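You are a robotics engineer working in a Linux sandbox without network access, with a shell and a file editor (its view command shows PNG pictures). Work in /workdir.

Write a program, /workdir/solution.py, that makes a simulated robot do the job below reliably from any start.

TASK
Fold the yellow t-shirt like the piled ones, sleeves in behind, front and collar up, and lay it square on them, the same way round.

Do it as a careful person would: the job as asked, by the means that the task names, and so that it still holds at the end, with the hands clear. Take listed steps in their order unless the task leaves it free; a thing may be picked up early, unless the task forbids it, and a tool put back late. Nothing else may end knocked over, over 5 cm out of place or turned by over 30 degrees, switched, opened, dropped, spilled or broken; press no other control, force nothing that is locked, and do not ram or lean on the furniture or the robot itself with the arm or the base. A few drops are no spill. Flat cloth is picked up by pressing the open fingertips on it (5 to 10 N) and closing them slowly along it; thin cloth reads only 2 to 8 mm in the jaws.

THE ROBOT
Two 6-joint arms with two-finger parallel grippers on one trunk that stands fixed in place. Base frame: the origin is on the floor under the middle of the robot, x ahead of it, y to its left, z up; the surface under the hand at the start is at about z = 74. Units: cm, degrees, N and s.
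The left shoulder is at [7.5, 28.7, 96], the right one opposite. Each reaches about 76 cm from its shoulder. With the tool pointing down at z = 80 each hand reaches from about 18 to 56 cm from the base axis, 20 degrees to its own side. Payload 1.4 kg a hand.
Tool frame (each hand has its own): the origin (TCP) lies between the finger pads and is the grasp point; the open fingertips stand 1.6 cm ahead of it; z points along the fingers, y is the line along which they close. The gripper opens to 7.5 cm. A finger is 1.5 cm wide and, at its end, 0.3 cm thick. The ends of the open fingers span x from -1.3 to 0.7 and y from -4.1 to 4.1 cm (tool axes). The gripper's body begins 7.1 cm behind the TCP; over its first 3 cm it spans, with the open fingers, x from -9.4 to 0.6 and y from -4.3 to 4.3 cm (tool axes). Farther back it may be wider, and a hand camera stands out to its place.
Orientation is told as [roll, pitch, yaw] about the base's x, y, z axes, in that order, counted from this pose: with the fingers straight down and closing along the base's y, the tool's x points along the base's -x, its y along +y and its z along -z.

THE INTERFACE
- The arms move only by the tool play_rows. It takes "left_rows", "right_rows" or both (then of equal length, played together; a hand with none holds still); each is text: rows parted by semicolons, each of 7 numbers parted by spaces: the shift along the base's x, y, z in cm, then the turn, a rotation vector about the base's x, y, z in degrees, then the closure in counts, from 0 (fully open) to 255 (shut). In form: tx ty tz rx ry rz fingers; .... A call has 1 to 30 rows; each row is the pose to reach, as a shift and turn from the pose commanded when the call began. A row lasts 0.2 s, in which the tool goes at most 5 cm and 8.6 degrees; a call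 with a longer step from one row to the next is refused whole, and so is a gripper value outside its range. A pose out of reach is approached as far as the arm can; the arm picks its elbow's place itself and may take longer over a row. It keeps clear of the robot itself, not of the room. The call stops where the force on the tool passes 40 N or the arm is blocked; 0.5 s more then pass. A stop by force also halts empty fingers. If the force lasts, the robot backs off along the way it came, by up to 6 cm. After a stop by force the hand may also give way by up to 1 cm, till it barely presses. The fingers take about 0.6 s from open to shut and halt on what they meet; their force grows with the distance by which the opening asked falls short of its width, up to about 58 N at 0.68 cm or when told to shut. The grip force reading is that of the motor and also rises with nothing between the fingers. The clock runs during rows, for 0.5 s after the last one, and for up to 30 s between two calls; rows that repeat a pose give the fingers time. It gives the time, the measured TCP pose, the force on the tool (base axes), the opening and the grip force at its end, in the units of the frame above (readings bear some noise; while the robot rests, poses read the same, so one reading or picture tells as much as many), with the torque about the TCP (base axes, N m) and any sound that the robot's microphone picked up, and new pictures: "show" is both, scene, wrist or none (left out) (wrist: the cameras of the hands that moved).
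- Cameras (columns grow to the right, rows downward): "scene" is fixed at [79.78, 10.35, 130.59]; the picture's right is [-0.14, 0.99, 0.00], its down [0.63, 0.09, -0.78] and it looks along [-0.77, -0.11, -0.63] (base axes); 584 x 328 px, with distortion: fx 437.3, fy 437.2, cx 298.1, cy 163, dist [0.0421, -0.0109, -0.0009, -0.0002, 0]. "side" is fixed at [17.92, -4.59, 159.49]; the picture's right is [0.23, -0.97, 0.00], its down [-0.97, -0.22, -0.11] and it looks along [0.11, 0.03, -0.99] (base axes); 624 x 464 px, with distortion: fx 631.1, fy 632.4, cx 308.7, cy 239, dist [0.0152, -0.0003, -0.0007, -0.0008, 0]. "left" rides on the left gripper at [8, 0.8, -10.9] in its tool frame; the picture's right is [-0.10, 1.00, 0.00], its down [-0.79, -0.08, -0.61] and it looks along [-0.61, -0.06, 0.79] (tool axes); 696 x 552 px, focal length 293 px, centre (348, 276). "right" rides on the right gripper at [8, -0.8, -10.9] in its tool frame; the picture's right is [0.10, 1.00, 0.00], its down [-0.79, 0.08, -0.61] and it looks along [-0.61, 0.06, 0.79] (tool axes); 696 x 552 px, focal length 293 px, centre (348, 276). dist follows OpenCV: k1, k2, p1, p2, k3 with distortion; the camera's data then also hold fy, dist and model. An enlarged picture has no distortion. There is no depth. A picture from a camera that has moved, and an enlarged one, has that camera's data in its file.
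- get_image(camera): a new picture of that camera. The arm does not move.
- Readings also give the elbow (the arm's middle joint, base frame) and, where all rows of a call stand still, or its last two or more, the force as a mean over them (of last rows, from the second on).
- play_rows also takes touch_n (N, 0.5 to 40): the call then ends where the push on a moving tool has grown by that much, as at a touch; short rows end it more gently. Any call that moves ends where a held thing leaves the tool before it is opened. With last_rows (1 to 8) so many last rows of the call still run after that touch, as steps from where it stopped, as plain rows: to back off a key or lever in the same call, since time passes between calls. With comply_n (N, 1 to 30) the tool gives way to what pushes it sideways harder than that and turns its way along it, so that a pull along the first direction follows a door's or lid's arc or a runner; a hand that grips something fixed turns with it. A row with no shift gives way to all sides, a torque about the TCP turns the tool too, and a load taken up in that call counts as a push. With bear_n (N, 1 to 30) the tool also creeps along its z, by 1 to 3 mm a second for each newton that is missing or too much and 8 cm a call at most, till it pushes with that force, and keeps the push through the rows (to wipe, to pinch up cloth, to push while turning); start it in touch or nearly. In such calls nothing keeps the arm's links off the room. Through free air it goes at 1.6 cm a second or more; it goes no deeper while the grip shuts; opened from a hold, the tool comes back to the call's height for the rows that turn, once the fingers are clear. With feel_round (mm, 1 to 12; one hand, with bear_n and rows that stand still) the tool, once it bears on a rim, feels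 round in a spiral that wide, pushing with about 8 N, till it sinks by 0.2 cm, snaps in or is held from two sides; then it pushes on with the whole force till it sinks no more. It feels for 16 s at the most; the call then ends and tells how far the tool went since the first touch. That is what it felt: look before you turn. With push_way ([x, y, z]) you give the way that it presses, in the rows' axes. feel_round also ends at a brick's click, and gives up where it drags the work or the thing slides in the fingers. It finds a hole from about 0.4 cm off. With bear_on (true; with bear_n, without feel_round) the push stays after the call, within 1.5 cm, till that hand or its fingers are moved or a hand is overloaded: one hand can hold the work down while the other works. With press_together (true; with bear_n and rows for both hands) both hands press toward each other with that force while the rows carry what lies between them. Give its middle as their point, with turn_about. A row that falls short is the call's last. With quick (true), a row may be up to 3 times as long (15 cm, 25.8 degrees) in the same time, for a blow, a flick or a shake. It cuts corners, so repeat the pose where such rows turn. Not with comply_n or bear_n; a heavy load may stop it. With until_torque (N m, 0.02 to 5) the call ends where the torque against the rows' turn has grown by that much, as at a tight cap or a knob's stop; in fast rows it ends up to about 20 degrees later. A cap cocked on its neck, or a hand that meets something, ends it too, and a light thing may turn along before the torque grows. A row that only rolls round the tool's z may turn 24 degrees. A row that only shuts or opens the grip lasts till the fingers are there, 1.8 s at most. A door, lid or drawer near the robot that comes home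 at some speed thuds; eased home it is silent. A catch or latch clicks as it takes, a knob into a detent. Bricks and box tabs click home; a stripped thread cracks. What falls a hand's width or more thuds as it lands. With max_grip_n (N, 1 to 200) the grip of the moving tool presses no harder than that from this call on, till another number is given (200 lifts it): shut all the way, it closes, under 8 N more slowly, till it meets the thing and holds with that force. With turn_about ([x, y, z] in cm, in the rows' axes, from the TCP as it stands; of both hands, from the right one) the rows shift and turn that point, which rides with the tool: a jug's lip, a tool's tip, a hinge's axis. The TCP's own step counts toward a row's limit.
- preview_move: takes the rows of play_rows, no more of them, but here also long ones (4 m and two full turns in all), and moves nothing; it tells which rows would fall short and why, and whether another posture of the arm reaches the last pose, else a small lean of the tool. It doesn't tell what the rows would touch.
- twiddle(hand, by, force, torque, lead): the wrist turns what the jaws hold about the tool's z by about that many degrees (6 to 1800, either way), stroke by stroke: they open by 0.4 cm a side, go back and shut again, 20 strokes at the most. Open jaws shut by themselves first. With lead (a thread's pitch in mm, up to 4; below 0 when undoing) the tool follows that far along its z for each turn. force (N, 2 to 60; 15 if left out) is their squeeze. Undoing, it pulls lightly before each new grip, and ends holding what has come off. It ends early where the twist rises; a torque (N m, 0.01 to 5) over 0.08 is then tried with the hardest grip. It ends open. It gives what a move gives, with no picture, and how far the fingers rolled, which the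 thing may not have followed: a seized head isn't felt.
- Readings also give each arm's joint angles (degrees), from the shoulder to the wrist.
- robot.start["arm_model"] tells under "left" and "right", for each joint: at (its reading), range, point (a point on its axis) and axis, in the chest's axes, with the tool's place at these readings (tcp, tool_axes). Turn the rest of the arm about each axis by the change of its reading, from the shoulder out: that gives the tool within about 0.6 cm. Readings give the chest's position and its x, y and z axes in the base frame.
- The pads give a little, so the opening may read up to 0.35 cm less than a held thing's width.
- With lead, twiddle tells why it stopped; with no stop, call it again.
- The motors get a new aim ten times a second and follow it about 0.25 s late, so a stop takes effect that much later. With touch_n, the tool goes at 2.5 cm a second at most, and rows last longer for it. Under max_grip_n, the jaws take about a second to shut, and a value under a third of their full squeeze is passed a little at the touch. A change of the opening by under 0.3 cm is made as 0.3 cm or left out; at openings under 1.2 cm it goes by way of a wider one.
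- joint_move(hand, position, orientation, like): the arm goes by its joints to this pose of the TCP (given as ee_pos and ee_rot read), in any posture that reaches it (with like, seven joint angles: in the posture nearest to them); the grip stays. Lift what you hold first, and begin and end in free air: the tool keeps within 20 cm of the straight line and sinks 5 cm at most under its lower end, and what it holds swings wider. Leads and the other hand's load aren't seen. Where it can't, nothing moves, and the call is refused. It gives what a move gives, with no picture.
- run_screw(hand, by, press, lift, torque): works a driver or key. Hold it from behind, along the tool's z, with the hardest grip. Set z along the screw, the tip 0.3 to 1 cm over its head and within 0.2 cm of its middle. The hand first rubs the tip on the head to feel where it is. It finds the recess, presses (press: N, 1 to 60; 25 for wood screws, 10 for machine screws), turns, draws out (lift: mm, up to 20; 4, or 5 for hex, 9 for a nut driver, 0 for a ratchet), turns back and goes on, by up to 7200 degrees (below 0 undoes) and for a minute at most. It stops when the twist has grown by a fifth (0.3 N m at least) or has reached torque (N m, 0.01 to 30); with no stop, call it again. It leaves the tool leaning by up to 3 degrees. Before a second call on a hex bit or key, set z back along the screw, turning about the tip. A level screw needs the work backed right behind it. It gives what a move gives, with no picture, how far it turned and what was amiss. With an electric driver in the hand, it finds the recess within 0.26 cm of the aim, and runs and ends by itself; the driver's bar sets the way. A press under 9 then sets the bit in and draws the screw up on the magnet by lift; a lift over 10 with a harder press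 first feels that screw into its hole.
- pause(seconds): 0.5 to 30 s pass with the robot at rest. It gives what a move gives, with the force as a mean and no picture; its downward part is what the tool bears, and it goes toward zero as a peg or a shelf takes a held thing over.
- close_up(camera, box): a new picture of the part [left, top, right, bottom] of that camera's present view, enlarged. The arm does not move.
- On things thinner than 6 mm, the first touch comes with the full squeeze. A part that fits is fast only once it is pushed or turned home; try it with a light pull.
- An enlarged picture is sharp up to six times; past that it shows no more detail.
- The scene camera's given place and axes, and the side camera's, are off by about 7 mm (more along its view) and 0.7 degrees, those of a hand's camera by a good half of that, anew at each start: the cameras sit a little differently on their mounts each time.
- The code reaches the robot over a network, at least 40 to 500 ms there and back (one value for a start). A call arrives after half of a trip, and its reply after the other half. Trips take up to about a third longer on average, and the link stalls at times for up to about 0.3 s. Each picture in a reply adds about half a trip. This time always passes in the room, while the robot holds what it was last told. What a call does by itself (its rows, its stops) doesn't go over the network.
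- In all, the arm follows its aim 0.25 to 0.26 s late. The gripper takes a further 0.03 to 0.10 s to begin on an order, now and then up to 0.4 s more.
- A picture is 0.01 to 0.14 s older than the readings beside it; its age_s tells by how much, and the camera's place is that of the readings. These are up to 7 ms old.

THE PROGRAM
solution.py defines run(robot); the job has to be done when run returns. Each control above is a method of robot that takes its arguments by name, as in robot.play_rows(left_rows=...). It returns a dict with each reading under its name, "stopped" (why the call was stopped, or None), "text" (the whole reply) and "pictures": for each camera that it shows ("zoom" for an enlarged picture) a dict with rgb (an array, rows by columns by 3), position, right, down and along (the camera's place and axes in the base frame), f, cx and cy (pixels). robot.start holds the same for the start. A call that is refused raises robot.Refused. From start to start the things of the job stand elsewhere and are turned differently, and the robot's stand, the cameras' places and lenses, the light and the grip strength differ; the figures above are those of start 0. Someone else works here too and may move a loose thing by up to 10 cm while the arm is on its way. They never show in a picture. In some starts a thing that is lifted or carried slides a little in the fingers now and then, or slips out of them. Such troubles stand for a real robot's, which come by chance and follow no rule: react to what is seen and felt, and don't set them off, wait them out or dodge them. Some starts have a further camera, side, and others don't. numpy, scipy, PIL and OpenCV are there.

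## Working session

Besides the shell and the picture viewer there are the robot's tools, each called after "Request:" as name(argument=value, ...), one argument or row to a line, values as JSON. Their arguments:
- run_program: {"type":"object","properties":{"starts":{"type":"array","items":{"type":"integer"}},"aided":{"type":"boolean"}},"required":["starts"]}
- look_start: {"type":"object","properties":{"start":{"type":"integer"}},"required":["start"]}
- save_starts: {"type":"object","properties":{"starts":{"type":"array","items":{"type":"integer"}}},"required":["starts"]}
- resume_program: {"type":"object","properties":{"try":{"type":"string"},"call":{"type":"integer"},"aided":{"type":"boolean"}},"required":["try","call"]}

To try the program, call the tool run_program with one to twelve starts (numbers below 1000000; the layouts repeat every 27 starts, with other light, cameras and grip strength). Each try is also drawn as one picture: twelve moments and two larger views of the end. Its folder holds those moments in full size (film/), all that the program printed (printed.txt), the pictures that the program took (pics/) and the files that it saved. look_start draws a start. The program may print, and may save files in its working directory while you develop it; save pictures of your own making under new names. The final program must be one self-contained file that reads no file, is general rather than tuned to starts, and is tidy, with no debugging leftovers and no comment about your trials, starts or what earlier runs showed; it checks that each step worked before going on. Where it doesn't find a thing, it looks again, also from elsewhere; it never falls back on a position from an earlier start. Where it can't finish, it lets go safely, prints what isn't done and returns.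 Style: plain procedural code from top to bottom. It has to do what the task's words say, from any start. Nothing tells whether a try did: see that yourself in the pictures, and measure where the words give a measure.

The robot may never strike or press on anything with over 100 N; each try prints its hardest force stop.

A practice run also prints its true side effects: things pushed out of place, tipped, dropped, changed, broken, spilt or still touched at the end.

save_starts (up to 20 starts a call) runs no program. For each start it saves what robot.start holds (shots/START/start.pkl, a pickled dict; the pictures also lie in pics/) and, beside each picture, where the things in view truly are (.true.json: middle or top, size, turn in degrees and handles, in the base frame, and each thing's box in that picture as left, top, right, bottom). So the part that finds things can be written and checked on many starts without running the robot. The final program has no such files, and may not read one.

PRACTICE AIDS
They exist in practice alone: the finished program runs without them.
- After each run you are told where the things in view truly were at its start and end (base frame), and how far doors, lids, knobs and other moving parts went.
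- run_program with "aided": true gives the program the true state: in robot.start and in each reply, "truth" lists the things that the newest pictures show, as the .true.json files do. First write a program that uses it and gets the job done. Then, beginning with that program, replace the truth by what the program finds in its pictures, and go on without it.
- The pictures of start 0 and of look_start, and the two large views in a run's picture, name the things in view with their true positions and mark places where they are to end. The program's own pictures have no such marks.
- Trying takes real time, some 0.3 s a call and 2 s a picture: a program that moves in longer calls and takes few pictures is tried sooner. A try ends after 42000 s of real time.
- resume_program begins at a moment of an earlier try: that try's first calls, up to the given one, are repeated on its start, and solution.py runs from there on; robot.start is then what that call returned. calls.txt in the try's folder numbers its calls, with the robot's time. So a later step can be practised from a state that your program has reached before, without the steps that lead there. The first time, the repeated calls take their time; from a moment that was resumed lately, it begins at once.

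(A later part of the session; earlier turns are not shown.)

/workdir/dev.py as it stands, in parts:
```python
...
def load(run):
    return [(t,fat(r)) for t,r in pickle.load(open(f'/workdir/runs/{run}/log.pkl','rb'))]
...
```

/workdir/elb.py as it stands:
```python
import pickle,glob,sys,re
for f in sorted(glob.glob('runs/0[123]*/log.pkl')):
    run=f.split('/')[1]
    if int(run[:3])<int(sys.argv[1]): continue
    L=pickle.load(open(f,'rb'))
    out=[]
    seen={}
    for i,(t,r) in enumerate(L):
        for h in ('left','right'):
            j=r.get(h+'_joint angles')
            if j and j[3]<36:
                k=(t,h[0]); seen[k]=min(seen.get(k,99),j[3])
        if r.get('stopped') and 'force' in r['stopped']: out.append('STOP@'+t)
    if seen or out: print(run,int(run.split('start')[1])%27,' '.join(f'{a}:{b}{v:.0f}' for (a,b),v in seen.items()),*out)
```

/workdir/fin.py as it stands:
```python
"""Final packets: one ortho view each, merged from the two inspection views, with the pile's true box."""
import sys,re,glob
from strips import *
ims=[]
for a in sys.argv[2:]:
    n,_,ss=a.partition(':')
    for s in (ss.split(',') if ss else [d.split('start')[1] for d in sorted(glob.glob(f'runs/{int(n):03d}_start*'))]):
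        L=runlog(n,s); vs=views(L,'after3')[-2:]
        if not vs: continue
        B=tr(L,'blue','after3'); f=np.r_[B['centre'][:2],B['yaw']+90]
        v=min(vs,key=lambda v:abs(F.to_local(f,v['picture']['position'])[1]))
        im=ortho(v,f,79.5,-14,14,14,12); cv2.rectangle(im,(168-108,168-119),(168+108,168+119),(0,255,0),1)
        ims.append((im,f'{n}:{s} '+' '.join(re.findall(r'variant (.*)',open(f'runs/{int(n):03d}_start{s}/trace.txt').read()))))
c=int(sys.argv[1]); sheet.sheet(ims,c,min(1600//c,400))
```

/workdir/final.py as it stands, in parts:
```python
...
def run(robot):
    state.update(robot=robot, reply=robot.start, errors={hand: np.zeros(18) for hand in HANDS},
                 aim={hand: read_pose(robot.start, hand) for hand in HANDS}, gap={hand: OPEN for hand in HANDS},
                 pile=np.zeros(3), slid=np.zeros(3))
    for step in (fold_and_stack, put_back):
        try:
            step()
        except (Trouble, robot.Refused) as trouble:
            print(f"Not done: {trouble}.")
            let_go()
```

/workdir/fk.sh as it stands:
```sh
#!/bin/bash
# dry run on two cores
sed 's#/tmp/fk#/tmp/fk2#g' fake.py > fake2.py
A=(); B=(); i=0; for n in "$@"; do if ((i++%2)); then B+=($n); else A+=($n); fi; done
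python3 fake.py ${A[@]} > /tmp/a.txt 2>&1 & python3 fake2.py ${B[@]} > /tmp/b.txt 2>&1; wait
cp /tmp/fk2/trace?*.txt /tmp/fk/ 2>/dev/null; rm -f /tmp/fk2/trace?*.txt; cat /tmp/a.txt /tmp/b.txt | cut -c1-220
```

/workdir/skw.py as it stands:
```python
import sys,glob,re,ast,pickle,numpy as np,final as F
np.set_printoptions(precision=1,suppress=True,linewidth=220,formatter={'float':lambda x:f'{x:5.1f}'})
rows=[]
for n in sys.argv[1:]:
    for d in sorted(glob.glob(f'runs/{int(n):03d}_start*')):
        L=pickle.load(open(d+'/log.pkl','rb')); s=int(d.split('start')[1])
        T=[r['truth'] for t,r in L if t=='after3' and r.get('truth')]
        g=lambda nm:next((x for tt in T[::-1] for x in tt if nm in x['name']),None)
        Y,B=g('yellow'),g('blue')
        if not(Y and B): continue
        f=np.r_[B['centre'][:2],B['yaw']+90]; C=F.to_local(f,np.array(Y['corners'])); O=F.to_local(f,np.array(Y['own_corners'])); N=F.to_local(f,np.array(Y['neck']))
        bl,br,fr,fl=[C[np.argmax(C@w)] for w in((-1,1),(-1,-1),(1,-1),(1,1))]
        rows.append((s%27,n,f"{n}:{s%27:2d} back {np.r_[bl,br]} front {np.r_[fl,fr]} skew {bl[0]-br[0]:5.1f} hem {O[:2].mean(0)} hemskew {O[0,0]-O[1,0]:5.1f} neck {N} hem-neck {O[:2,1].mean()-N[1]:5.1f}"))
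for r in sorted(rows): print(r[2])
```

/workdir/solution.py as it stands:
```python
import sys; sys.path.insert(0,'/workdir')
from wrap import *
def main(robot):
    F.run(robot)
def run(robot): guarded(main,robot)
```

Request:
run_program(
  starts=[1249,1252,1279,1228,1234,1235,1236,1246,1238,1240,1230,1226],
  aided=true,
)

```text
start 1249: the program ran to its end; ended at 216 s after 117 calls; force stops 0; side effects: none; picture: runs/035_start1249/film.png
truly, at the start (base frame, cm): yellow t-shirt middle [46.0, 0.3, 74.2], its own corners (two of the hem, then the upper outer ends) [[24.8, 14.4, 74.2], [26.2, -15.7, 74.2], [57.1, -22.2, 74.3], [55.0, 23.8, 74.3]], the middle of its top edge [64.0, 1.2, 74.2], 100% lying open; folded blue t-shirt middle [40.0, -42.8, 77.0], turned -81.0 degrees; folded red t-shirt middle [40.5, -41.8, 75.0], turned -83.0 degrees; washing basket middle [56.8, 39.8, 77.5], turned -90.0 degrees
truly, at the end (base frame, cm): yellow t-shirt middle [38.3, -42.9, 79.5], its own corners (two of the hem, then the upper outer ends) [[44.0, -41.8, 79.1], [46.0, -44.8, 80.1], [42.2, -41.0, 79.0], [44.8, -43.8, 79.7]], the middle of its top edge [47.9, -43.0, 78.2], 28% lying open; folded blue t-shirt middle [39.7, -43.5, 77.0], turned -87.0 degrees; folded red t-shirt middle [40.5, -42.3, 75.0], turned -87.0 degrees; washing basket middle [56.8, 39.8, 77.5], turned -90.0 degrees
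The folded t-shirt measures 19.8 by 19.8 cm; its edges are up to 2.0 cm off the pile's.

start 1252: the program ran to its end; ended at 259 s after 127 calls; force stops 0; side effects: none; picture: runs/035_start1252/film.png
truly, at the start (base frame, cm): yellow t-shirt middle [53.3, 0.3, 74.2], its own corners (two of the hem, then the upper outer ends) [[32.7, 15.2, 74.2], [32.9, -14.9, 74.2], [63.5, -22.6, 74.3], [63.2, 23.4, 74.3]], the middle of its top edge [71.3, 0.4, 74.2], 100% lying open; folded blue t-shirt middle [36.1, -40.7, 77.0], turned -90.0 degrees; folded red t-shirt middle [36.6, -40.2, 75.0], turned -93.0 degrees; washing basket middle [56.8, 44.8, 77.5], turned -90.0 degrees
truly, at the end (base frame, cm): yellow t-shirt middle [35.8, -40.2, 79.5], its own corners (two of the hem, then the upper outer ends) [[45.4, -36.8, 78.5], [43.4, -46.5, 78.7], [40.9, -40.6, 78.7], [40.4, -43.2, 80.1]], the middle of its top edge [45.1, -40.6, 78.3], 27% lying open; folded blue t-shirt middle [36.1, -40.4, 77.0], turned -93.0 degrees; folded red t-shirt middle [36.7, -40.3, 75.0], turned -96.0 degrees; washing basket middle [56.8, 44.8, 77.5], turned -90.0 degrees
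The folded t-shirt measures 19.2 by 19.2 cm; its edges are up to 1.4 cm off the pile's.

start 1279: the program ran to its end; ended at 258 s after 139 calls; force stops 0; side effects: none; picture: runs/035_start1279/film.png
truly, at the start (base frame, cm): yellow t-shirt middle [53.3, 0.3, 74.2], its own corners (two of the hem, then the upper outer ends) [[32.7, 15.2, 74.2], [32.9, -14.9, 74.2], [63.5, -22.6, 74.3], [63.2, 23.4, 74.3]], the middle of its top edge [71.3, 0.4, 74.2], 100% lying open; folded blue t-shirt middle [36.1, -40.7, 77.0], turned -90.0 degrees; folded red t-shirt middle [36.6, -40.2, 75.0], turned -93.0 degrees; washing basket middle [56.8, 44.8, 77.5], turned -90.0 degrees
truly, at the end (base frame, cm): yellow t-shirt middle [36.4, -40.5, 79.4], its own corners (two of the hem, then the upper outer ends) [[42.8, -38.9, 80.8], [43.0, -47.2, 79.7], [42.1, -38.5, 78.8], [41.5, -43.1, 79.3]], the middle of its top edge [45.7, -41.3, 78.4], 27% lying open; folded blue t-shirt middle [36.1, -40.4, 77.0], turned -94.0 degrees; folded red t-shirt middle [36.6, -40.3, 75.0], turned -97.0 degrees; washing basket middle [56.8, 44.8, 77.5], turned -90.0 degrees
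The folded t-shirt measures 18.9 by 19.8 cm; its edges are up to 2.1 cm off the pile's.

start 1228: the program ran to its end; ended at 212 s after 110 calls; force stops 0; side effects: none; picture: runs/035_start1228/film.png
truly, at the start (base frame, cm): yellow t-shirt middle [41.1, 5.0, 74.2], its own corners (two of the hem, then the upper outer ends) [[20.5, 20.0, 74.2], [20.7, -10.2, 74.2], [51.3, -18.0, 74.3], [51.0, 28.1, 74.3]], the middle of its top edge [59.1, 5.1, 74.2], 100% lying open; folded blue t-shirt middle [25.2, -32.8, 77.0], turned -84.0 degrees; folded red t-shirt middle [25.8, -32.0, 75.0], turned -87.0 degrees; washing basket middle [46.8, 49.8, 77.5], turned -90.0 degrees
truly, at the end (base frame, cm): yellow t-shirt middle [29.0, -33.0, 79.6], its own corners (two of the hem, then the upper outer ends) [[32.3, -32.7, 78.4], [35.1, -33.9, 78.4], [32.7, -32.7, 78.2], [35.2, -35.3, 79.9]], the middle of its top edge [39.3, -32.4, 77.3], 29% lying open; folded blue t-shirt middle [28.6, -32.8, 77.0], turned -84.0 degrees; folded red t-shirt middle [29.1, -32.1, 75.0], turned -87.0 degrees; washing basket middle [46.8, 49.8, 77.5], turned -90.0 degrees
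The folded t-shirt measures 19.4 by 17.8 cm; its edges are up to 1.5 cm off the pile's.

start 1234: the program ran to its end; ended at 215 s after 108 calls; force stops 0; side effects: none; picture: runs/035_start1234/film.png
truly, at the start (base frame, cm): yellow t-shirt middle [41.2, 10.0, 74.2], its own corners (two of the hem, then the upper outer ends) [[18.0, 20.5, 74.2], [24.2, -8.9, 74.2], [55.8, -10.4, 74.3], [46.3, 34.6, 74.3]], the middle of its top edge [58.8, 13.7, 74.2], 100% lying open; folded blue t-shirt middle [32.9, -33.1, 77.0], turned -52.0 degrees; folded red t-shirt middle [32.8, -32.9, 75.0], turned -55.0 degrees; washing basket middle [46.8, 49.8, 77.5], turned -90.0 degrees
truly, at the end (base frame, cm): yellow t-shirt middle [35.2, -33.6, 79.7], its own corners (two of the hem, then the upper outer ends) [[39.4, -27.8, 78.7], [42.8, -30.9, 78.9], [37.8, -32.3, 78.8], [40.9, -33.5, 80.8]], the middle of its top edge [42.5, -27.5, 78.2], 27% lying open; folded blue t-shirt middle [35.3, -33.2, 77.0], turned -52.0 degrees; folded red t-shirt middle [35.2, -33.0, 75.0], turned -55.0 degrees; washing basket middle [46.8, 49.8, 77.5], turned -90.0 degrees
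The folded t-shirt measures 19.5 by 18.0 cm; its edges are up to 1.1 cm off the pile's.

start 1235: the program ran to its end; ended at 211 s after 118 calls; force stops 0; side effects: none; picture: runs/035_start1235/film.png
truly, at the start (base frame, cm): yellow t-shirt middle [42.3, 14.3, 74.2], its own corners (two of the hem, then the upper outer ends) [[20.1, 26.8, 74.2], [23.7, -3.1, 74.2], [55.0, -7.4, 74.3], [49.6, 38.3, 74.3]], the middle of its top edge [60.2, 16.4, 74.2], 100% lying open; folded blue t-shirt middle [33.5, -26.7, 77.0], turned -121.0 degrees; folded red t-shirt middle [33.7, -26.2, 75.0], turned -124.0 degrees; washing basket middle [51.8, 54.8, 77.5], turned -90.0 degrees
truly, at the end (base frame, cm): yellow t-shirt middle [34.3, -26.2, 79.7], its own corners (two of the hem, then the upper outer ends) [[41.9, -27.6, 78.6], [38.1, -29.2, 78.4], [37.1, -26.8, 78.8], [40.4, -30.0, 79.0]], the middle of its top edge [43.2, -31.9, 78.2], 29% lying open; folded blue t-shirt middle [35.4, -26.7, 77.0], turned -121.0 degrees; folded red t-shirt middle [35.6, -26.2, 75.0], turned -124.0 degrees
The folded t-shirt measures 19.6 by 19.3 cm; its edges are up to 1.2 cm off the pile's.

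start 1236: the program ran to its end; ended at 208 s after 117 calls; force stops 0; side effects: none; picture: runs/035_start1236/film.png
truly, at the start (base frame, cm): yellow t-shirt middle [42.0, -1.2, 74.2], its own corners (two of the hem, then the upper outer ends) [[18.6, 9.0, 74.2], [25.3, -20.4, 74.2], [56.9, -21.4, 74.3], [46.7, 23.5, 74.3]], the middle of its top edge [59.5, 2.8, 74.2], 100% lying open; folded blue t-shirt middle [40.1, -42.6, 77.0], turned -119.0 degrees; folded red t-shirt middle [40.3, -42.3, 75.0], turned -121.0 degrees
truly, at the end (base frame, cm): yellow t-shirt middle [39.8, -42.0, 79.6], its own corners (two of the hem, then the upper outer ends) [[47.8, -44.4, 78.5], [44.5, -47.3, 78.6], [45.2, -41.7, 80.0], [45.2, -46.9, 79.6]], the middle of its top edge [47.1, -48.2, 78.2], 28% lying open; folded blue t-shirt middle [40.9, -43.2, 77.0], turned -126.0 degrees; folded red t-shirt middle [40.6, -42.8, 75.0], turned -125.0 degrees; washing basket middle [51.8, 39.8, 77.5], turned -90.0 degrees
The folded t-shirt measures 19.8 by 18.9 cm; its edges are up to 1.1 cm off the pile's.

start 1246: the program ran to its end; ended at 218 s after 117 calls; force stops 0; side effects: none; picture: runs/035_start1246/film.png
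truly, at the start (base frame, cm): yellow t-shirt middle [46.0, 11.1, 74.2], its own corners (two of the hem, then the upper outer ends) [[23.5, 23.0, 74.2], [27.9, -6.8, 74.2], [59.3, -10.2, 74.3], [52.6, 35.3, 74.3]], the middle of its top edge [63.8, 13.7, 74.2], 100% lying open; folded blue t-shirt middle [42.8, -34.1, 77.0], turned -79.0 degrees; folded red t-shirt middle [43.2, -33.1, 75.0], turned -82.0 degrees; washing basket middle [56.8, 49.8, 77.5], turned -90.0 degrees
truly, at the end (base frame, cm): yellow t-shirt middle [41.8, -33.8, 79.5], its own corners (two of the hem, then the upper outer ends) [[47.8, -30.1, 79.1], [49.7, -35.3, 78.7], [45.4, -32.1, 78.8], [47.5, -38.2, 80.2]], the middle of its top edge [52.1, -33.3, 78.2], 26% lying open; folded blue t-shirt middle [42.6, -33.6, 77.0], turned -81.0 degrees; folded red t-shirt middle [43.2, -33.0, 75.0], turned -83.0 degrees; washing basket middle [56.8, 49.8, 77.5], turned -90.0 degrees
The folded t-shirt measures 19.3 by 17.7 cm; its edges are up to 0.8 cm off the pile's.

start 1238: the program ran to its end; ended at 182 s after 96 calls; force stops 0; side effects: none; picture: runs/035_start1238/film.png
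truly, at the start (base frame, cm): yellow t-shirt middle [43.9, 8.2, 74.2], its own corners (two of the hem, then the upper outer ends) [[22.3, 21.7, 74.2], [24.6, -8.3, 74.2], [55.7, -13.9, 74.3], [52.2, 32.0, 74.3]], the middle of its top edge [61.8, 9.6, 74.2], 100% lying open; folded blue t-shirt middle [40.2, -34.3, 77.0], turned -80.0 degrees; folded red t-shirt middle [40.7, -33.4, 75.0], turned -83.0 degrees; washing basket middle [51.8, 49.8, 77.5], turned -90.0 degrees
truly, at the end (base frame, cm): yellow t-shirt middle [38.9, -33.9, 79.5], its own corners (two of the hem, then the upper outer ends) [[46.2, -32.3, 78.5], [46.6, -36.1, 79.1], [43.9, -32.1, 79.1], [45.2, -34.6, 80.3]], the middle of its top edge [47.7, -31.5, 78.2], 29% lying open; folded blue t-shirt middle [40.2, -34.3, 77.0], turned -80.0 degrees; folded red t-shirt middle [40.7, -33.4, 75.0], turned -83.0 degrees; washing basket middle [51.8, 49.8, 77.5], turned -90.0 degrees
The folded t-shirt measures 18.0 by 19.2 cm; its edges are up to 1.7 cm off the pile's.

start 1240: the program ran to its end; ended at 250 s after 115 calls; force stops 0; side effects: none; picture: runs/035_start1240/film.png
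truly, at the start (base frame, cm): yellow t-shirt middle [42.8, 1.7, 74.2], its own corners (two of the hem, then the upper outer ends) [[22.8, 17.4, 74.2], [21.8, -12.7, 74.2], [52.1, -21.6, 74.3], [53.6, 24.4, 74.3]], the middle of its top edge [60.8, 1.1, 74.2], 100% lying open; folded blue t-shirt middle [44.1, -41.9, 77.0], turned -95.0 degrees; washing basket middle [51.8, 44.8, 77.5], turned -90.0 degrees; folded red t-shirt middle [44.6, -41.4, 75.0], turned -98.0 degrees
truly, at the end (base frame, cm): yellow t-shirt middle [43.6, -41.8, 79.5], its own corners (two of the hem, then the upper outer ends) [[49.7, -41.9, 78.6], [50.3, -43.7, 78.8], [48.9, -42.0, 79.3], [48.8, -45.5, 80.5]], the middle of its top edge [53.4, -42.8, 78.5], 28% lying open; folded blue t-shirt middle [44.5, -42.3, 77.0], turned -98.0 degrees; folded red t-shirt middle [44.9, -42.2, 75.0], turned -101.0 degrees; washing basket middle [51.8, 44.8, 77.5], turned -90.0 degrees
The folded t-shirt measures 19.9 by 17.8 cm; its edges are up to 1.1 cm off the pile's.

start 1230: the program ran to its end; ended at 260 s after 116 calls; force stops 0; side effects: none; picture: runs/035_start1230/film.png
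truly, at the start (base frame, cm): yellow t-shirt middle [41.5, -5.9, 74.2], its own corners (two of the hem, then the upper outer ends) [[20.9, 9.1, 74.2], [21.0, -21.0, 74.2], [51.6, -28.9, 74.3], [51.5, 17.1, 74.3]], the middle of its top edge [59.5, -5.8, 74.2], 100% lying open; folded blue t-shirt middle [42.1, -49.3, 77.0], turned -68.0 degrees; folded red t-shirt middle [42.3, -48.3, 75.0], turned -71.0 degrees
truly, at the end (base frame, cm): yellow t-shirt middle [41.1, -49.8, 79.7], its own corners (two of the hem, then the upper outer ends) [[44.4, -43.0, 78.6], [47.3, -49.8, 78.9], [45.2, -45.0, 78.4], [47.5, -50.9, 80.8]], the middle of its top edge [51.5, -47.1, 78.1], 28% lying open; folded blue t-shirt middle [41.7, -49.5, 77.0], turned -70.0 degrees; folded red t-shirt middle [42.2, -49.0, 75.0], turned -73.0 degrees; washing basket middle [51.8, 34.8, 77.5], turned -90.0 degrees
The folded t-shirt measures 20.7 by 17.8 cm; its edges are up to 1.5 cm off the pile's.

start 1226: the program ran to its end; ended at 253 s after 117 calls; force stops 0; side effects: none; picture: runs/035_start1226/film.png
truly, at the start (base frame, cm): yellow t-shirt middle [41.3, -1.8, 74.2], its own corners (two of the hem, then the upper outer ends) [[19.3, 11.0, 74.2], [22.5, -18.9, 74.2], [53.7, -23.6, 74.3], [48.9, 22.2, 74.3]], the middle of its top edge [59.2, 0.2, 74.2], 100% lying open; folded blue t-shirt middle [32.7, -44.8, 77.0], turned -96.0 degrees; folded red t-shirt middle [33.2, -44.4, 75.0], turned -98.0 degrees
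truly, at the end (base frame, cm): yellow t-shirt middle [32.2, -44.8, 79.5], its own corners (two of the hem, then the upper outer ends) [[40.3, -43.4, 78.7], [40.5, -48.9, 78.5], [35.9, -43.4, 79.5], [36.8, -48.4, 80.7]], the middle of its top edge [41.4, -46.2, 78.2], 27% lying open; folded blue t-shirt middle [32.8, -44.9, 77.0], turned -98.0 degrees; folded red t-shirt middle [33.3, -44.9, 75.0], turned -101.0 degrees; washing basket middle [51.8, 39.8, 77.5], turned -90.0 degrees
The folded t-shirt measures 19.4 by 18.6 cm; its edges are up to 0.9 cm off the pile's.
```

```bash
cd /workdir && python3 fin.py 4 35 && python3 skw.py 35; python3 elb.py 35; python3 wid.py 35; grep -h "laidmiss\|FOLLOW\|LAY BACK\|MOVED" runs/035*/trace.txt | tr '\n' ';'
```

```text
35: 4 back [ -8.6   6.9  -8.7  -7.0] front [  9.2   7.6   8.1  -8.6] skew   0.1 hem [  6.3  -0.2] hemskew  -0.9 neck [  9.3  -1.1] hem-neck   1.0
35: 7 back [ -9.6   8.5  -9.1  -6.3] front [  7.2   9.5   7.8  -8.8] skew  -0.5 hem [  5.3   0.0] hemskew  -1.8 neck [  8.2   0.0] hem-neck  -0.0
35:10 back [ -7.0   7.6  -8.8  -5.9] front [  9.4   8.1   7.6 -10.2] skew   1.8 hem [  7.0  -2.2] hemskew  -0.8 neck [  9.5  -0.2] hem-neck  -2.0
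35:10 back [ -7.7   8.2  -9.1  -7.2] front [  8.5   9.1   8.3  -8.1] skew   1.4 hem [  8.3  -0.6] hemskew   1.6 neck [  8.9   0.5] hem-neck  -1.1
35:11 back [ -8.3   7.3  -9.0  -7.3] front [  7.8   9.3   8.3  -9.1] skew   0.8 hem [  7.7  -0.2] hemskew  -0.9 neck [  8.7   0.0] hem-neck  -0.2
35:13 back [ -8.0   7.3  -7.6  -8.0] front [ 10.0   8.2  10.2  -8.8] skew  -0.4 hem [  5.0  -1.0] hemskew  -2.7 neck [ 10.7  -0.7] hem-neck  -0.3
35:15 back [ -8.2   7.8  -8.5  -7.3] front [  9.0   8.5   8.9  -9.4] skew   0.3 hem [  5.1   1.5] hemskew  -0.5 neck [ 10.1  -1.0] hem-neck   2.5
35:19 back [ -8.0   7.9  -8.8  -7.6] front [  9.2   8.3   8.4  -8.9] skew   0.7 hem [  6.9  -0.5] hemskew  -0.8 neck [  9.2   0.1] hem-neck  -0.6
35:20 back [ -9.3   6.4  -9.0  -8.1] front [  8.5   8.7   8.4  -9.1] skew  -0.3 hem [  4.8   0.9] hemskew   2.4 neck [  9.4  -0.4] hem-neck   1.4
35:21 back [-10.1   6.3 -10.0  -7.0] front [  6.9   9.8   7.7  -8.9] skew  -0.1 hem [  5.9   1.0] hemskew   1.0 neck [  8.0  -0.4] hem-neck   1.4
35:23 back [ -8.6   8.7 -10.1  -6.2] front [  7.9   9.7   6.6  -9.6] skew   1.5 hem [  6.1  -1.0] hemskew   0.3 neck [  7.9   1.5] hem-neck  -2.4
35:25 back [ -9.7   7.8  -9.6  -6.7] front [  8.1   9.1   8.5  -7.8] skew  -0.1 hem [  5.6   0.2] hemskew  -0.9 neck [  8.9   0.7] hem-neck  -0.5
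35:1226 strip [ 14.1  14.8  16.5] margin [  4.0   3.7] final L [  7.6   8.3   8.7   9.3] R [  8.2   8.3   8.9   9.1] W [ 15.9  16.6  17.6  18.3] th 0.6 0.6
35:1228 strip [ 14.0  15.7  15.6] margin [  3.8   3.7] final L [  7.3   7.1   7.4   8.0] R [  8.9   9.1   9.0   9.6] W [ 16.2  16.2  16.4  17.6] th 0.63 0.65
35:1230 strip [ 15.6  15.1  15.6] margin [  3.8   3.5] final L [  7.7   7.4   7.9   8.5] R [  7.0   8.3   8.6   nan] W [ 14.7  15.7  16.5   nan] th 0.64 0.64
35:1234 strip [ 15.5  15.9  16.3] margin [  3.9   4.0] final L [  7.2   7.5   8.0   8.4] R [  9.0   9.1   9.3   9.3] W [ 16.3  16.5  17.3  17.7] th 0.65 0.61
35:1235 strip [ 15.7  15.7  15.9] margin [  3.9   4.0] final L [  7.8   8.5   8.3   8.4] R [  9.2   9.3   9.5   9.4] W [ 16.9  17.8  17.8  17.8] th 0.72 0.66
35:1236 strip [ 14.4  15.1  17.0] margin [  4.0   3.3] final L [  8.5   8.8   9.8   9.9] R [  7.5   8.0   8.3   8.6] W [ 16.0  16.8  18.1  18.5] th 0.71 0.62
35:1238 strip [ 14.4  14.9  17.1] margin [  3.3   4.3] final L [  9.1   9.6  10.1  10.2] R [  7.3   7.8   8.3   7.4] W [ 16.4  17.4  18.4  17.6] th 0.7 0.59
35:1240 strip [ 14.1  14.7  15.4] margin [  3.9   3.9] final L [  7.8   8.1   8.8   9.5] R [  7.7   7.9   8.0   8.1] W [ 15.5  16.0  16.8  17.7] th 0.64 0.62
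35:1246 strip [ 13.9  13.8  14.8] margin [  3.3   3.8] final L [  6.9   7.4   7.4   7.4] R [  7.7   8.1   8.7   9.1] W [ 14.7  15.5  16.1  16.5] th 0.7 0.64
35:1249 strip [ 14.2  15.3  16.4] margin [  3.9   3.8] final L [  8.9   9.1   9.9  10.5] R [  7.2   8.0   8.5   9.1] W [ 16.1  17.2  18.4  19.5] th 0.68 0.63
35:1252 strip [ 17.0  15.8  15.7] margin [  3.7   4.2] final L [  7.5   8.5   8.9   9.2] R [  8.2   8.4   9.2   9.5] W [ 15.7  16.9  18.1  18.6] th 0.7 0.6
35:1279 strip [ 13.6  14.1  16.5] margin [  3.9   3.7] final L [  7.3   8.0   8.7   8.7] R [  7.6   8.5   9.5  10.6] W [ 14.8  16.6  18.2  19.3] th 0.66 0.63
laidmiss 0.09 False;laidmiss 0.17 False;laidmiss -0.63 False;laidmiss 0.17 False;laidmiss 1.48 False;laidmiss -0.03 False;laidmiss 0.13 False;laidmiss 0.03 False;laidmiss 0.61 False;laidmiss 0.01 False;laidmiss -0.02 False;laidmiss 0.36 False;laidmiss -0.01 True;laidmiss 0.08 True;
```

View /workdir/v.png

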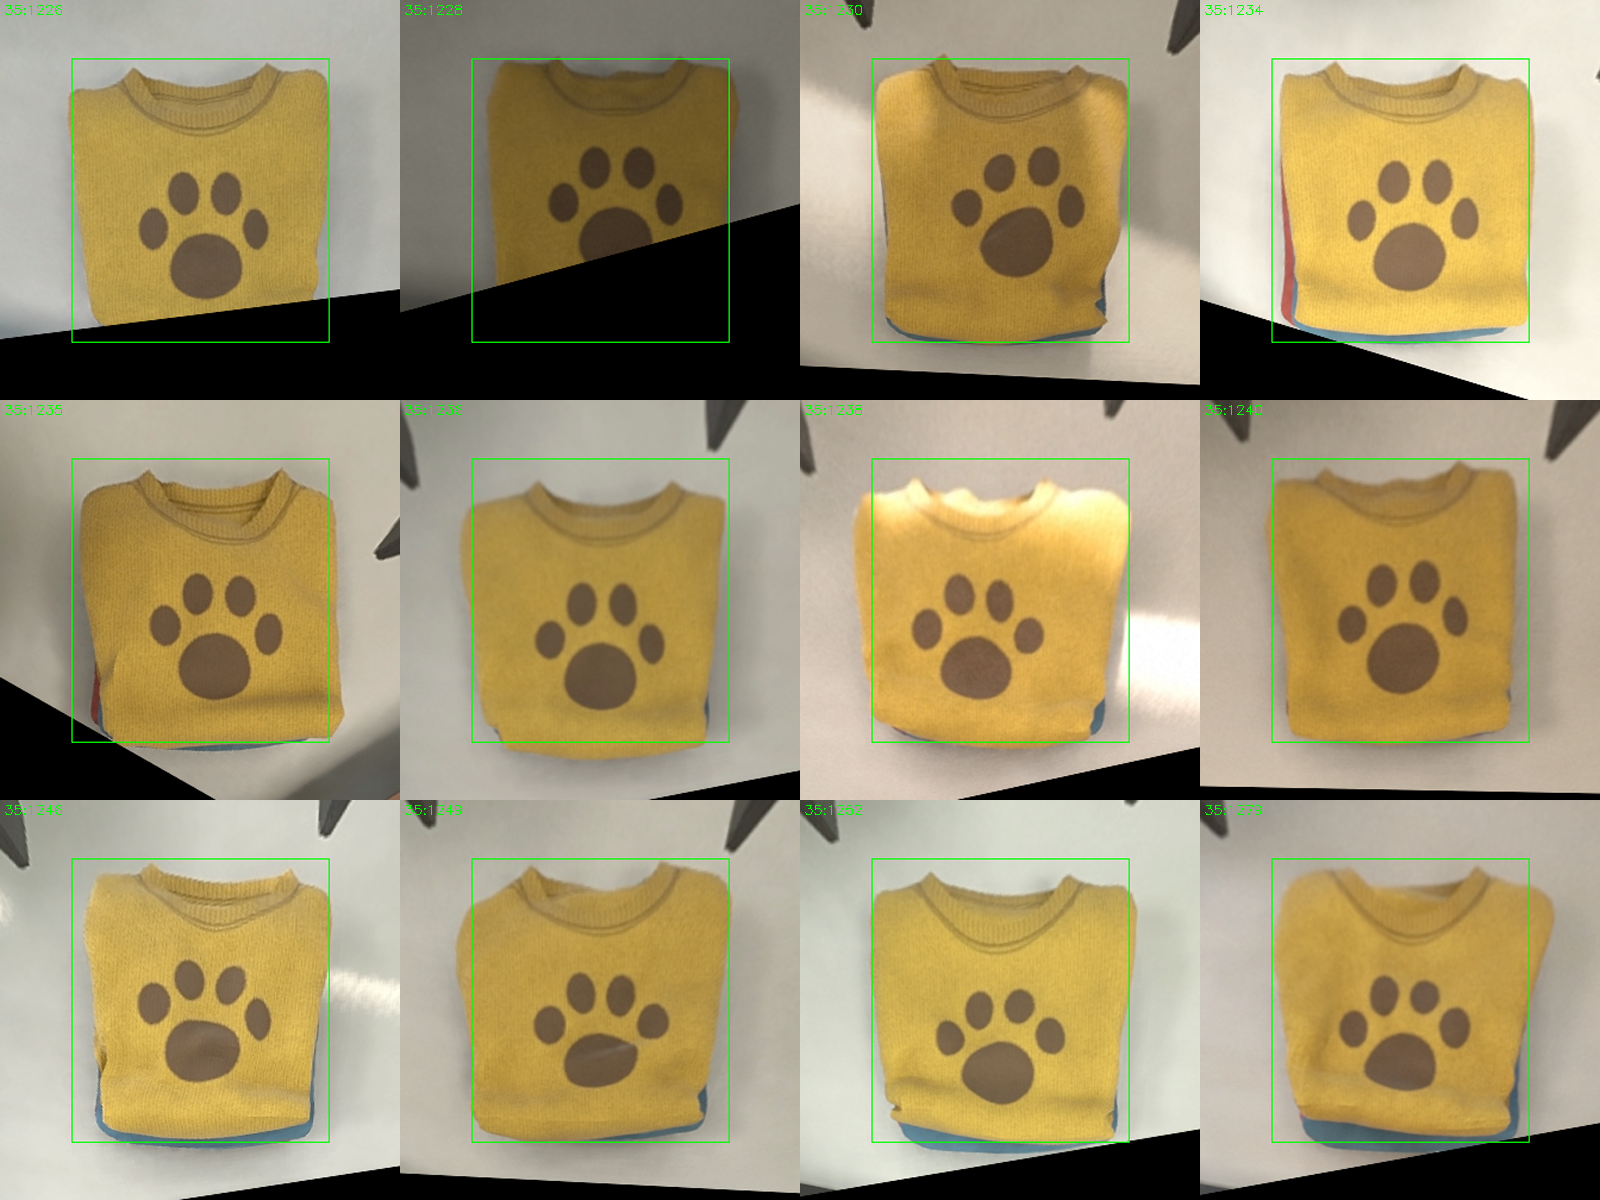

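```bash
cd /workdir && grep -l "MOVED" runs/*/trace.txt | tr '\n' ' '; echo; echo; grep -l "FOLLOW FAILED" runs/*/trace.txt | tr '\n' ' '; echo; echo; grep -l "LAY BACK" runs/*/trace.txt | tr '\n' ' '; echo; ls runs | wc -l; grep -n 'Trouble("\|must(' -A0 final.py | cut -c1-170; grep -n '^         "\|^             "' final.py
```

```text
runs/014_start11/trace.txt runs/014_start12/trace.txt runs/014_start21/trace.txt runs/014_start25/trace.txt runs/014_start26/trace.txt runs/014_start7/trace.txt runs/014_start8/trace.txt runs/016_start25/trace.txt runs/016_start7/trace.txt 

runs/018_start16/trace.txt runs/027_start19/trace.txt runs/028_start20/trace.txt runs/030_start1019/trace.txt 


282
89:def must(done, trouble):
--
602:    raise Trouble("the yellow t-shirt wasn't found lying flat, so it is not folded")
--
642:    raise Trouble("the yellow t-shirt was lost from view and is not on the pile")
--
690:    raise Trouble("the pile wasn't found, so the t-shirt is not on it")
--
698:    must(tops, "the pile was lost from view and may be out of its place")
--
719:    must(any(move(route, speed) for speed in (2.5, 1.2, 0.6)), "a hand didn't get down to the cloth")
--
754:    raise Trouble("the t-shirt couldn't be pinched, so it is not folded and not on the pile")
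--
760:    must(travel({first: shifted(poses[first], 7 * Z), second: shifted(poses[second], [2, 20 * SIDE[second], 13])}),
--
845:    must(move({first: [aside, aside], second: over}), "the second hand didn't get over the t-shirt")
--
891:    raise Trouble("a sleeve wouldn't fold in, so the t-shirt is not folded and not on the pile")
--
909:    raise Trouble("the pile is out of reach, so the t-shirt is not on it")
--
932:    must(travel({"right": beside(start, first, 5, 10)}) and move({"right": [beside(start, first, 3)]}, 2.5),
--
953:    must(left_reach(state["pile"]) <= FULL_REACH, "the pile wouldn't slide within reach, so the t-shirt is not on it")
--
981:    must(np.linalg.norm((pile - home)[:2]) < 4.8 and abs(pile - home)[2] < 25, "the pile isn't back in its place")
--
1023:        must(move({hand: [shifted(pose, 4 * Z)] for hand, pose in posed(grips["pinch"], HALF_GAP).items()}),
--
1032:        must(miss < 2.5, "the t-shirt slipped from the fingers and is not on the pile")
1033:    raise Trouble("the t-shirt kept slipping from the fingers and is not on the pile")
--
1040:    must(follow([holding(grips, start + share * (goal - start), z) for share in (0.33, 0.67, 1)], 2.5),
--
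1060:    must(follow(route, 2) or max(reached_tip(hand)[2] for hand in HANDS) < PILE_TOP + 5.5,
--
1081:        must(follow(route[-2::-1] + [holding(grips, *over_pile(aim, HANG + 1), tuck=tuck)], 2.5),
--
1092:    must(shows(views, "shirt"), "the t-shirt is not on the pile")
--
1098:    must(off <= 2.5, "the t-shirt doesn't lie square on the pile")
761:         "the hands didn't get over the t-shirt")
933:         "the hand didn't get beside the pile")
1024:             "the hands didn't get over the t-shirt")
1041:         "the t-shirt didn't get to the pile")
1061:         "the t-shirt wasn't laid down on the pile")
1082:             "the t-shirt couldn't be lifted to lay it anew")
```

```bash
cd /workdir && cat > dist.py <<'E'
import pickle,glob,numpy as np,collections,re
C=collections.Counter()
for f in sorted(glob.glob('runs/0[123]*/log.pkl')):
    try: L=pickle.load(open(f,'rb'))
    except Exception as e: print(f,e); continue
    first={}; out=[]
    for i,(t,r) in enumerate(L):
        if r.get('stopped'): 
            k=re.sub(r'[\d.]+','#',r['stopped'])[:90]; C[k]+=1
            if 'force' not in k: out.append(f'{t}:{k}')
        for x in r.get('truth') or []:
            n=x['name']; c=np.array(x['centre'][:2])
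            if n not in first: first[n]=c; continue
            if np.linalg.norm(c-first[n])>2 and (('yellow' in n and t in('survey','hover1')) or ('yellow' not in n and not re.match('slide|end|draw|pile|after3|way3|over3|laid|open3|hover3|pinch3',t)) or 'basket' in n):
                out.append(f'{t}:{n} {np.linalg.norm(c-first[n]):.1f}'); first[n]=c
    if out: print(f,out)
for k,v in C.items(): print(v,k)
E
timeout 550 python3 dist.py
```

```text
runs/010_start22/log.pkl ['pinch3:stopped in row # (right hand): the held thing left the tool; the commanded pose is now the']
runs/016_start14/log.pkl ['pat:folded blue t-shirt 6.1', 'pat:folded red t-shirt 5.5', 'pat:folded blue t-shirt 2.2', 'pat:folded red t-shirt 2.2']
runs/016_start25/log.pkl ['pat:folded blue t-shirt 2.0']
runs/020_start13/log.pkl [':folded blue t-shirt 2.7', ':folded red t-shirt 2.6', ':folded blue t-shirt 2.1', ':folded red t-shirt 2.0']
runs/020_start16/log.pkl [':folded blue t-shirt 2.5', ':folded red t-shirt 2.6', ':folded blue t-shirt 2.2', ':folded red t-shirt 2.2']
runs/020_start40/log.pkl [':folded blue t-shirt 3.7', ':folded red t-shirt 3.5']
runs/020_start43/log.pkl [':folded blue t-shirt 2.3', ':folded red t-shirt 2.2']
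runs/021_start10/log.pkl ['hover1:yellow t-shirt 9.4']
runs/030_start1003/log.pkl ['hang1:folded blue t-shirt 3.4', 'hang1:folded red t-shirt 2.9']
runs/030_start1005/log.pkl ['hang1:folded blue t-shirt 5.3', 'hang1:folded red t-shirt 5.4']
runs/030_start1007/log.pkl ['hang1:folded blue t-shirt 7.7', 'hang1:folded red t-shirt 7.3']
runs/030_start1009/log.pkl ['hover1:yellow t-shirt 9.5', 'hang1:folded blue t-shirt 4.9', 'hang1:folded red t-shirt 4.9']
runs/030_start1010/log.pkl ['hang1:folded blue t-shirt 7.1', 'hang1:folded red t-shirt 7.4']
runs/030_start1012/log.pkl ['hang1:folded blue t-shirt 3.4', 'hang1:folded red t-shirt 3.3']
runs/030_start1013/log.pkl ['hang1:folded blue t-shirt 9.1', 'hang1:folded red t-shirt 9.1']
runs/030_start1016/log.pkl ['hang1:folded blue t-shirt 3.4', 'hang1:folded red t-shirt 3.0']
runs/030_start1018/log.pkl ['hang1:folded blue t-shirt 2.2', 'hang1:folded red t-shirt 2.1']
runs/030_start1020/log.pkl ['hang1:folded blue t-shirt 8.9', 'hang1:folded red t-shirt 11.0']
runs/031_start1090/log.pkl ['hover1:yellow t-shirt 9.5']
runs/032_start1117/log.pkl ['hover1:yellow t-shirt 9.5']
runs/032_start1144/log.pkl ['hover1:yellow t-shirt 9.5']
runs/032_start1171/log.pkl ['hover1:yellow t-shirt 9.4']
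runs/033_start1144/log.pkl ['hover1:yellow t-shirt 9.6']
runs/034_start1198/log.pkl ['hover1:yellow t-shirt 9.4']
runs/034_start1225/log.pkl ['hover1:yellow t-shirt 9.4']
runs/035_start1252/log.pkl ['hover1:yellow t-shirt 9.5']
runs/035_start1279/log.pkl ['hover1:yellow t-shirt 9.5']
1 stopped in row # (right hand): the held thing left the tool; the commanded pose is now the
11 stopped in row # (right hand): the force on the tool passed its limit at # N (the readings
4 stopped in row # (left hand): the force on the tool passed its limit at # N (the readings 
2 stopped (left hand): the force on the tool passed its limit at # N (the readings are from 
```

```bash
cd /workdir && python3 - <<'E'
s=open('final.py').read()
R=[("the yellow t-shirt wasn't found lying flat, so it is not folded","it wasn't found lying flat"),
("the yellow t-shirt was lost from view and is not on the pile","it was lost from view"),
("the pile wasn't found, so the t-shirt is not on it","the pile wasn't found"),
("the pile was lost from view and may be out of its place","it was lost from view"),
("the t-shirt couldn't be pinched, so it is not folded and not on the pile","it couldn't be pinched"),
("a sleeve wouldn't fold in, so the t-shirt is not folded and not on the pile","a sleeve wouldn't fold in"),
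("the pile is out of reach, so the t-shirt is not on it","the pile is out of reach"),
("the pile wouldn't slide within reach, so the t-shirt is not on it","the pile wouldn't slide within reach"),
("the t-shirt slipped from the fingers and is not on the pile","it slipped from the fingers"),
("the t-shirt kept slipping from the fingers and is not on the pile","it kept slipping from the fingers"),
("the t-shirt didn't get to the pile","it didn't get to the pile"),
("the t-shirt wasn't laid down on the pile","it couldn't be laid down"),
("the t-shirt couldn't be lifted to lay it anew","it couldn't be lifted to lay it anew"),
('"the t-shirt is not on the pile"','''"it doesn't show on the pile"'''),
("the t-shirt doesn't lie square on the pile","its edges are too far off the pile's"),
('''"the pile isn't back in its place")''','''"it wouldn't slide all the way")'''),
('''    for step in (fold_and_stack, put_back):
''','''    for step, undone in ((fold_and_stack, "the yellow t-shirt isn't folded and laid square on the pile"),
                         (put_back, "the pile isn't back in its place")):
'''),
('''print(f"Not done: {trouble}.")''','''print(f"Not done: {undone}: {trouble}.")'''),
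]
for a,b in R:
    assert s.count(a)==1,a
    s=s.replace(a,b)
open('final.py','w').write(s)
E
awk 'length>120' final.py; python3 -m pyflakes final.py 2>&1 | head; ./fk.sh 10 15 13 0; cp final.py final_v13.py; cp final.py solution.py; tail -22 solution.py
```

```text
python3.13: No module named pyflakes
10 room 8 time 138 {'draw:room': 0.1}
13 room 7 time 111 {}
15 room 6 time 127 {'open2:arm': 3.5}
0 room 7 time 97 {}
    edges = {-1: UNFOLDED, 1: UNFOLDED}
    frame = draw_shirt_near(frame, edges)
    for side in (-1, 1):
        frame, edges = fold_side(frame, edges, side)
    state["pile"] = find_pile(sight_pile([view for view in views if view["hand"] == "right"])[0])
    bring_near()
    make_room()
    stack(lift_middle(frame, edges))
    inspect(state["pile"])


def run(robot):
    state.update(robot=robot, reply=robot.start, errors={hand: np.zeros(18) for hand in HANDS},
                 aim={hand: read_pose(robot.start, hand) for hand in HANDS}, gap={hand: OPEN for hand in HANDS},
                 pile=np.zeros(3), slid=np.zeros(3))
    for step, undone in ((fold_and_stack, "the yellow t-shirt isn't folded and laid square on the pile"),
                         (put_back, "the pile isn't back in its place")):
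        try:
            step()
        except (Trouble, robot.Refused) as trouble:
            print(f"Not done: {undone}: {trouble}.")
            let_go()
```

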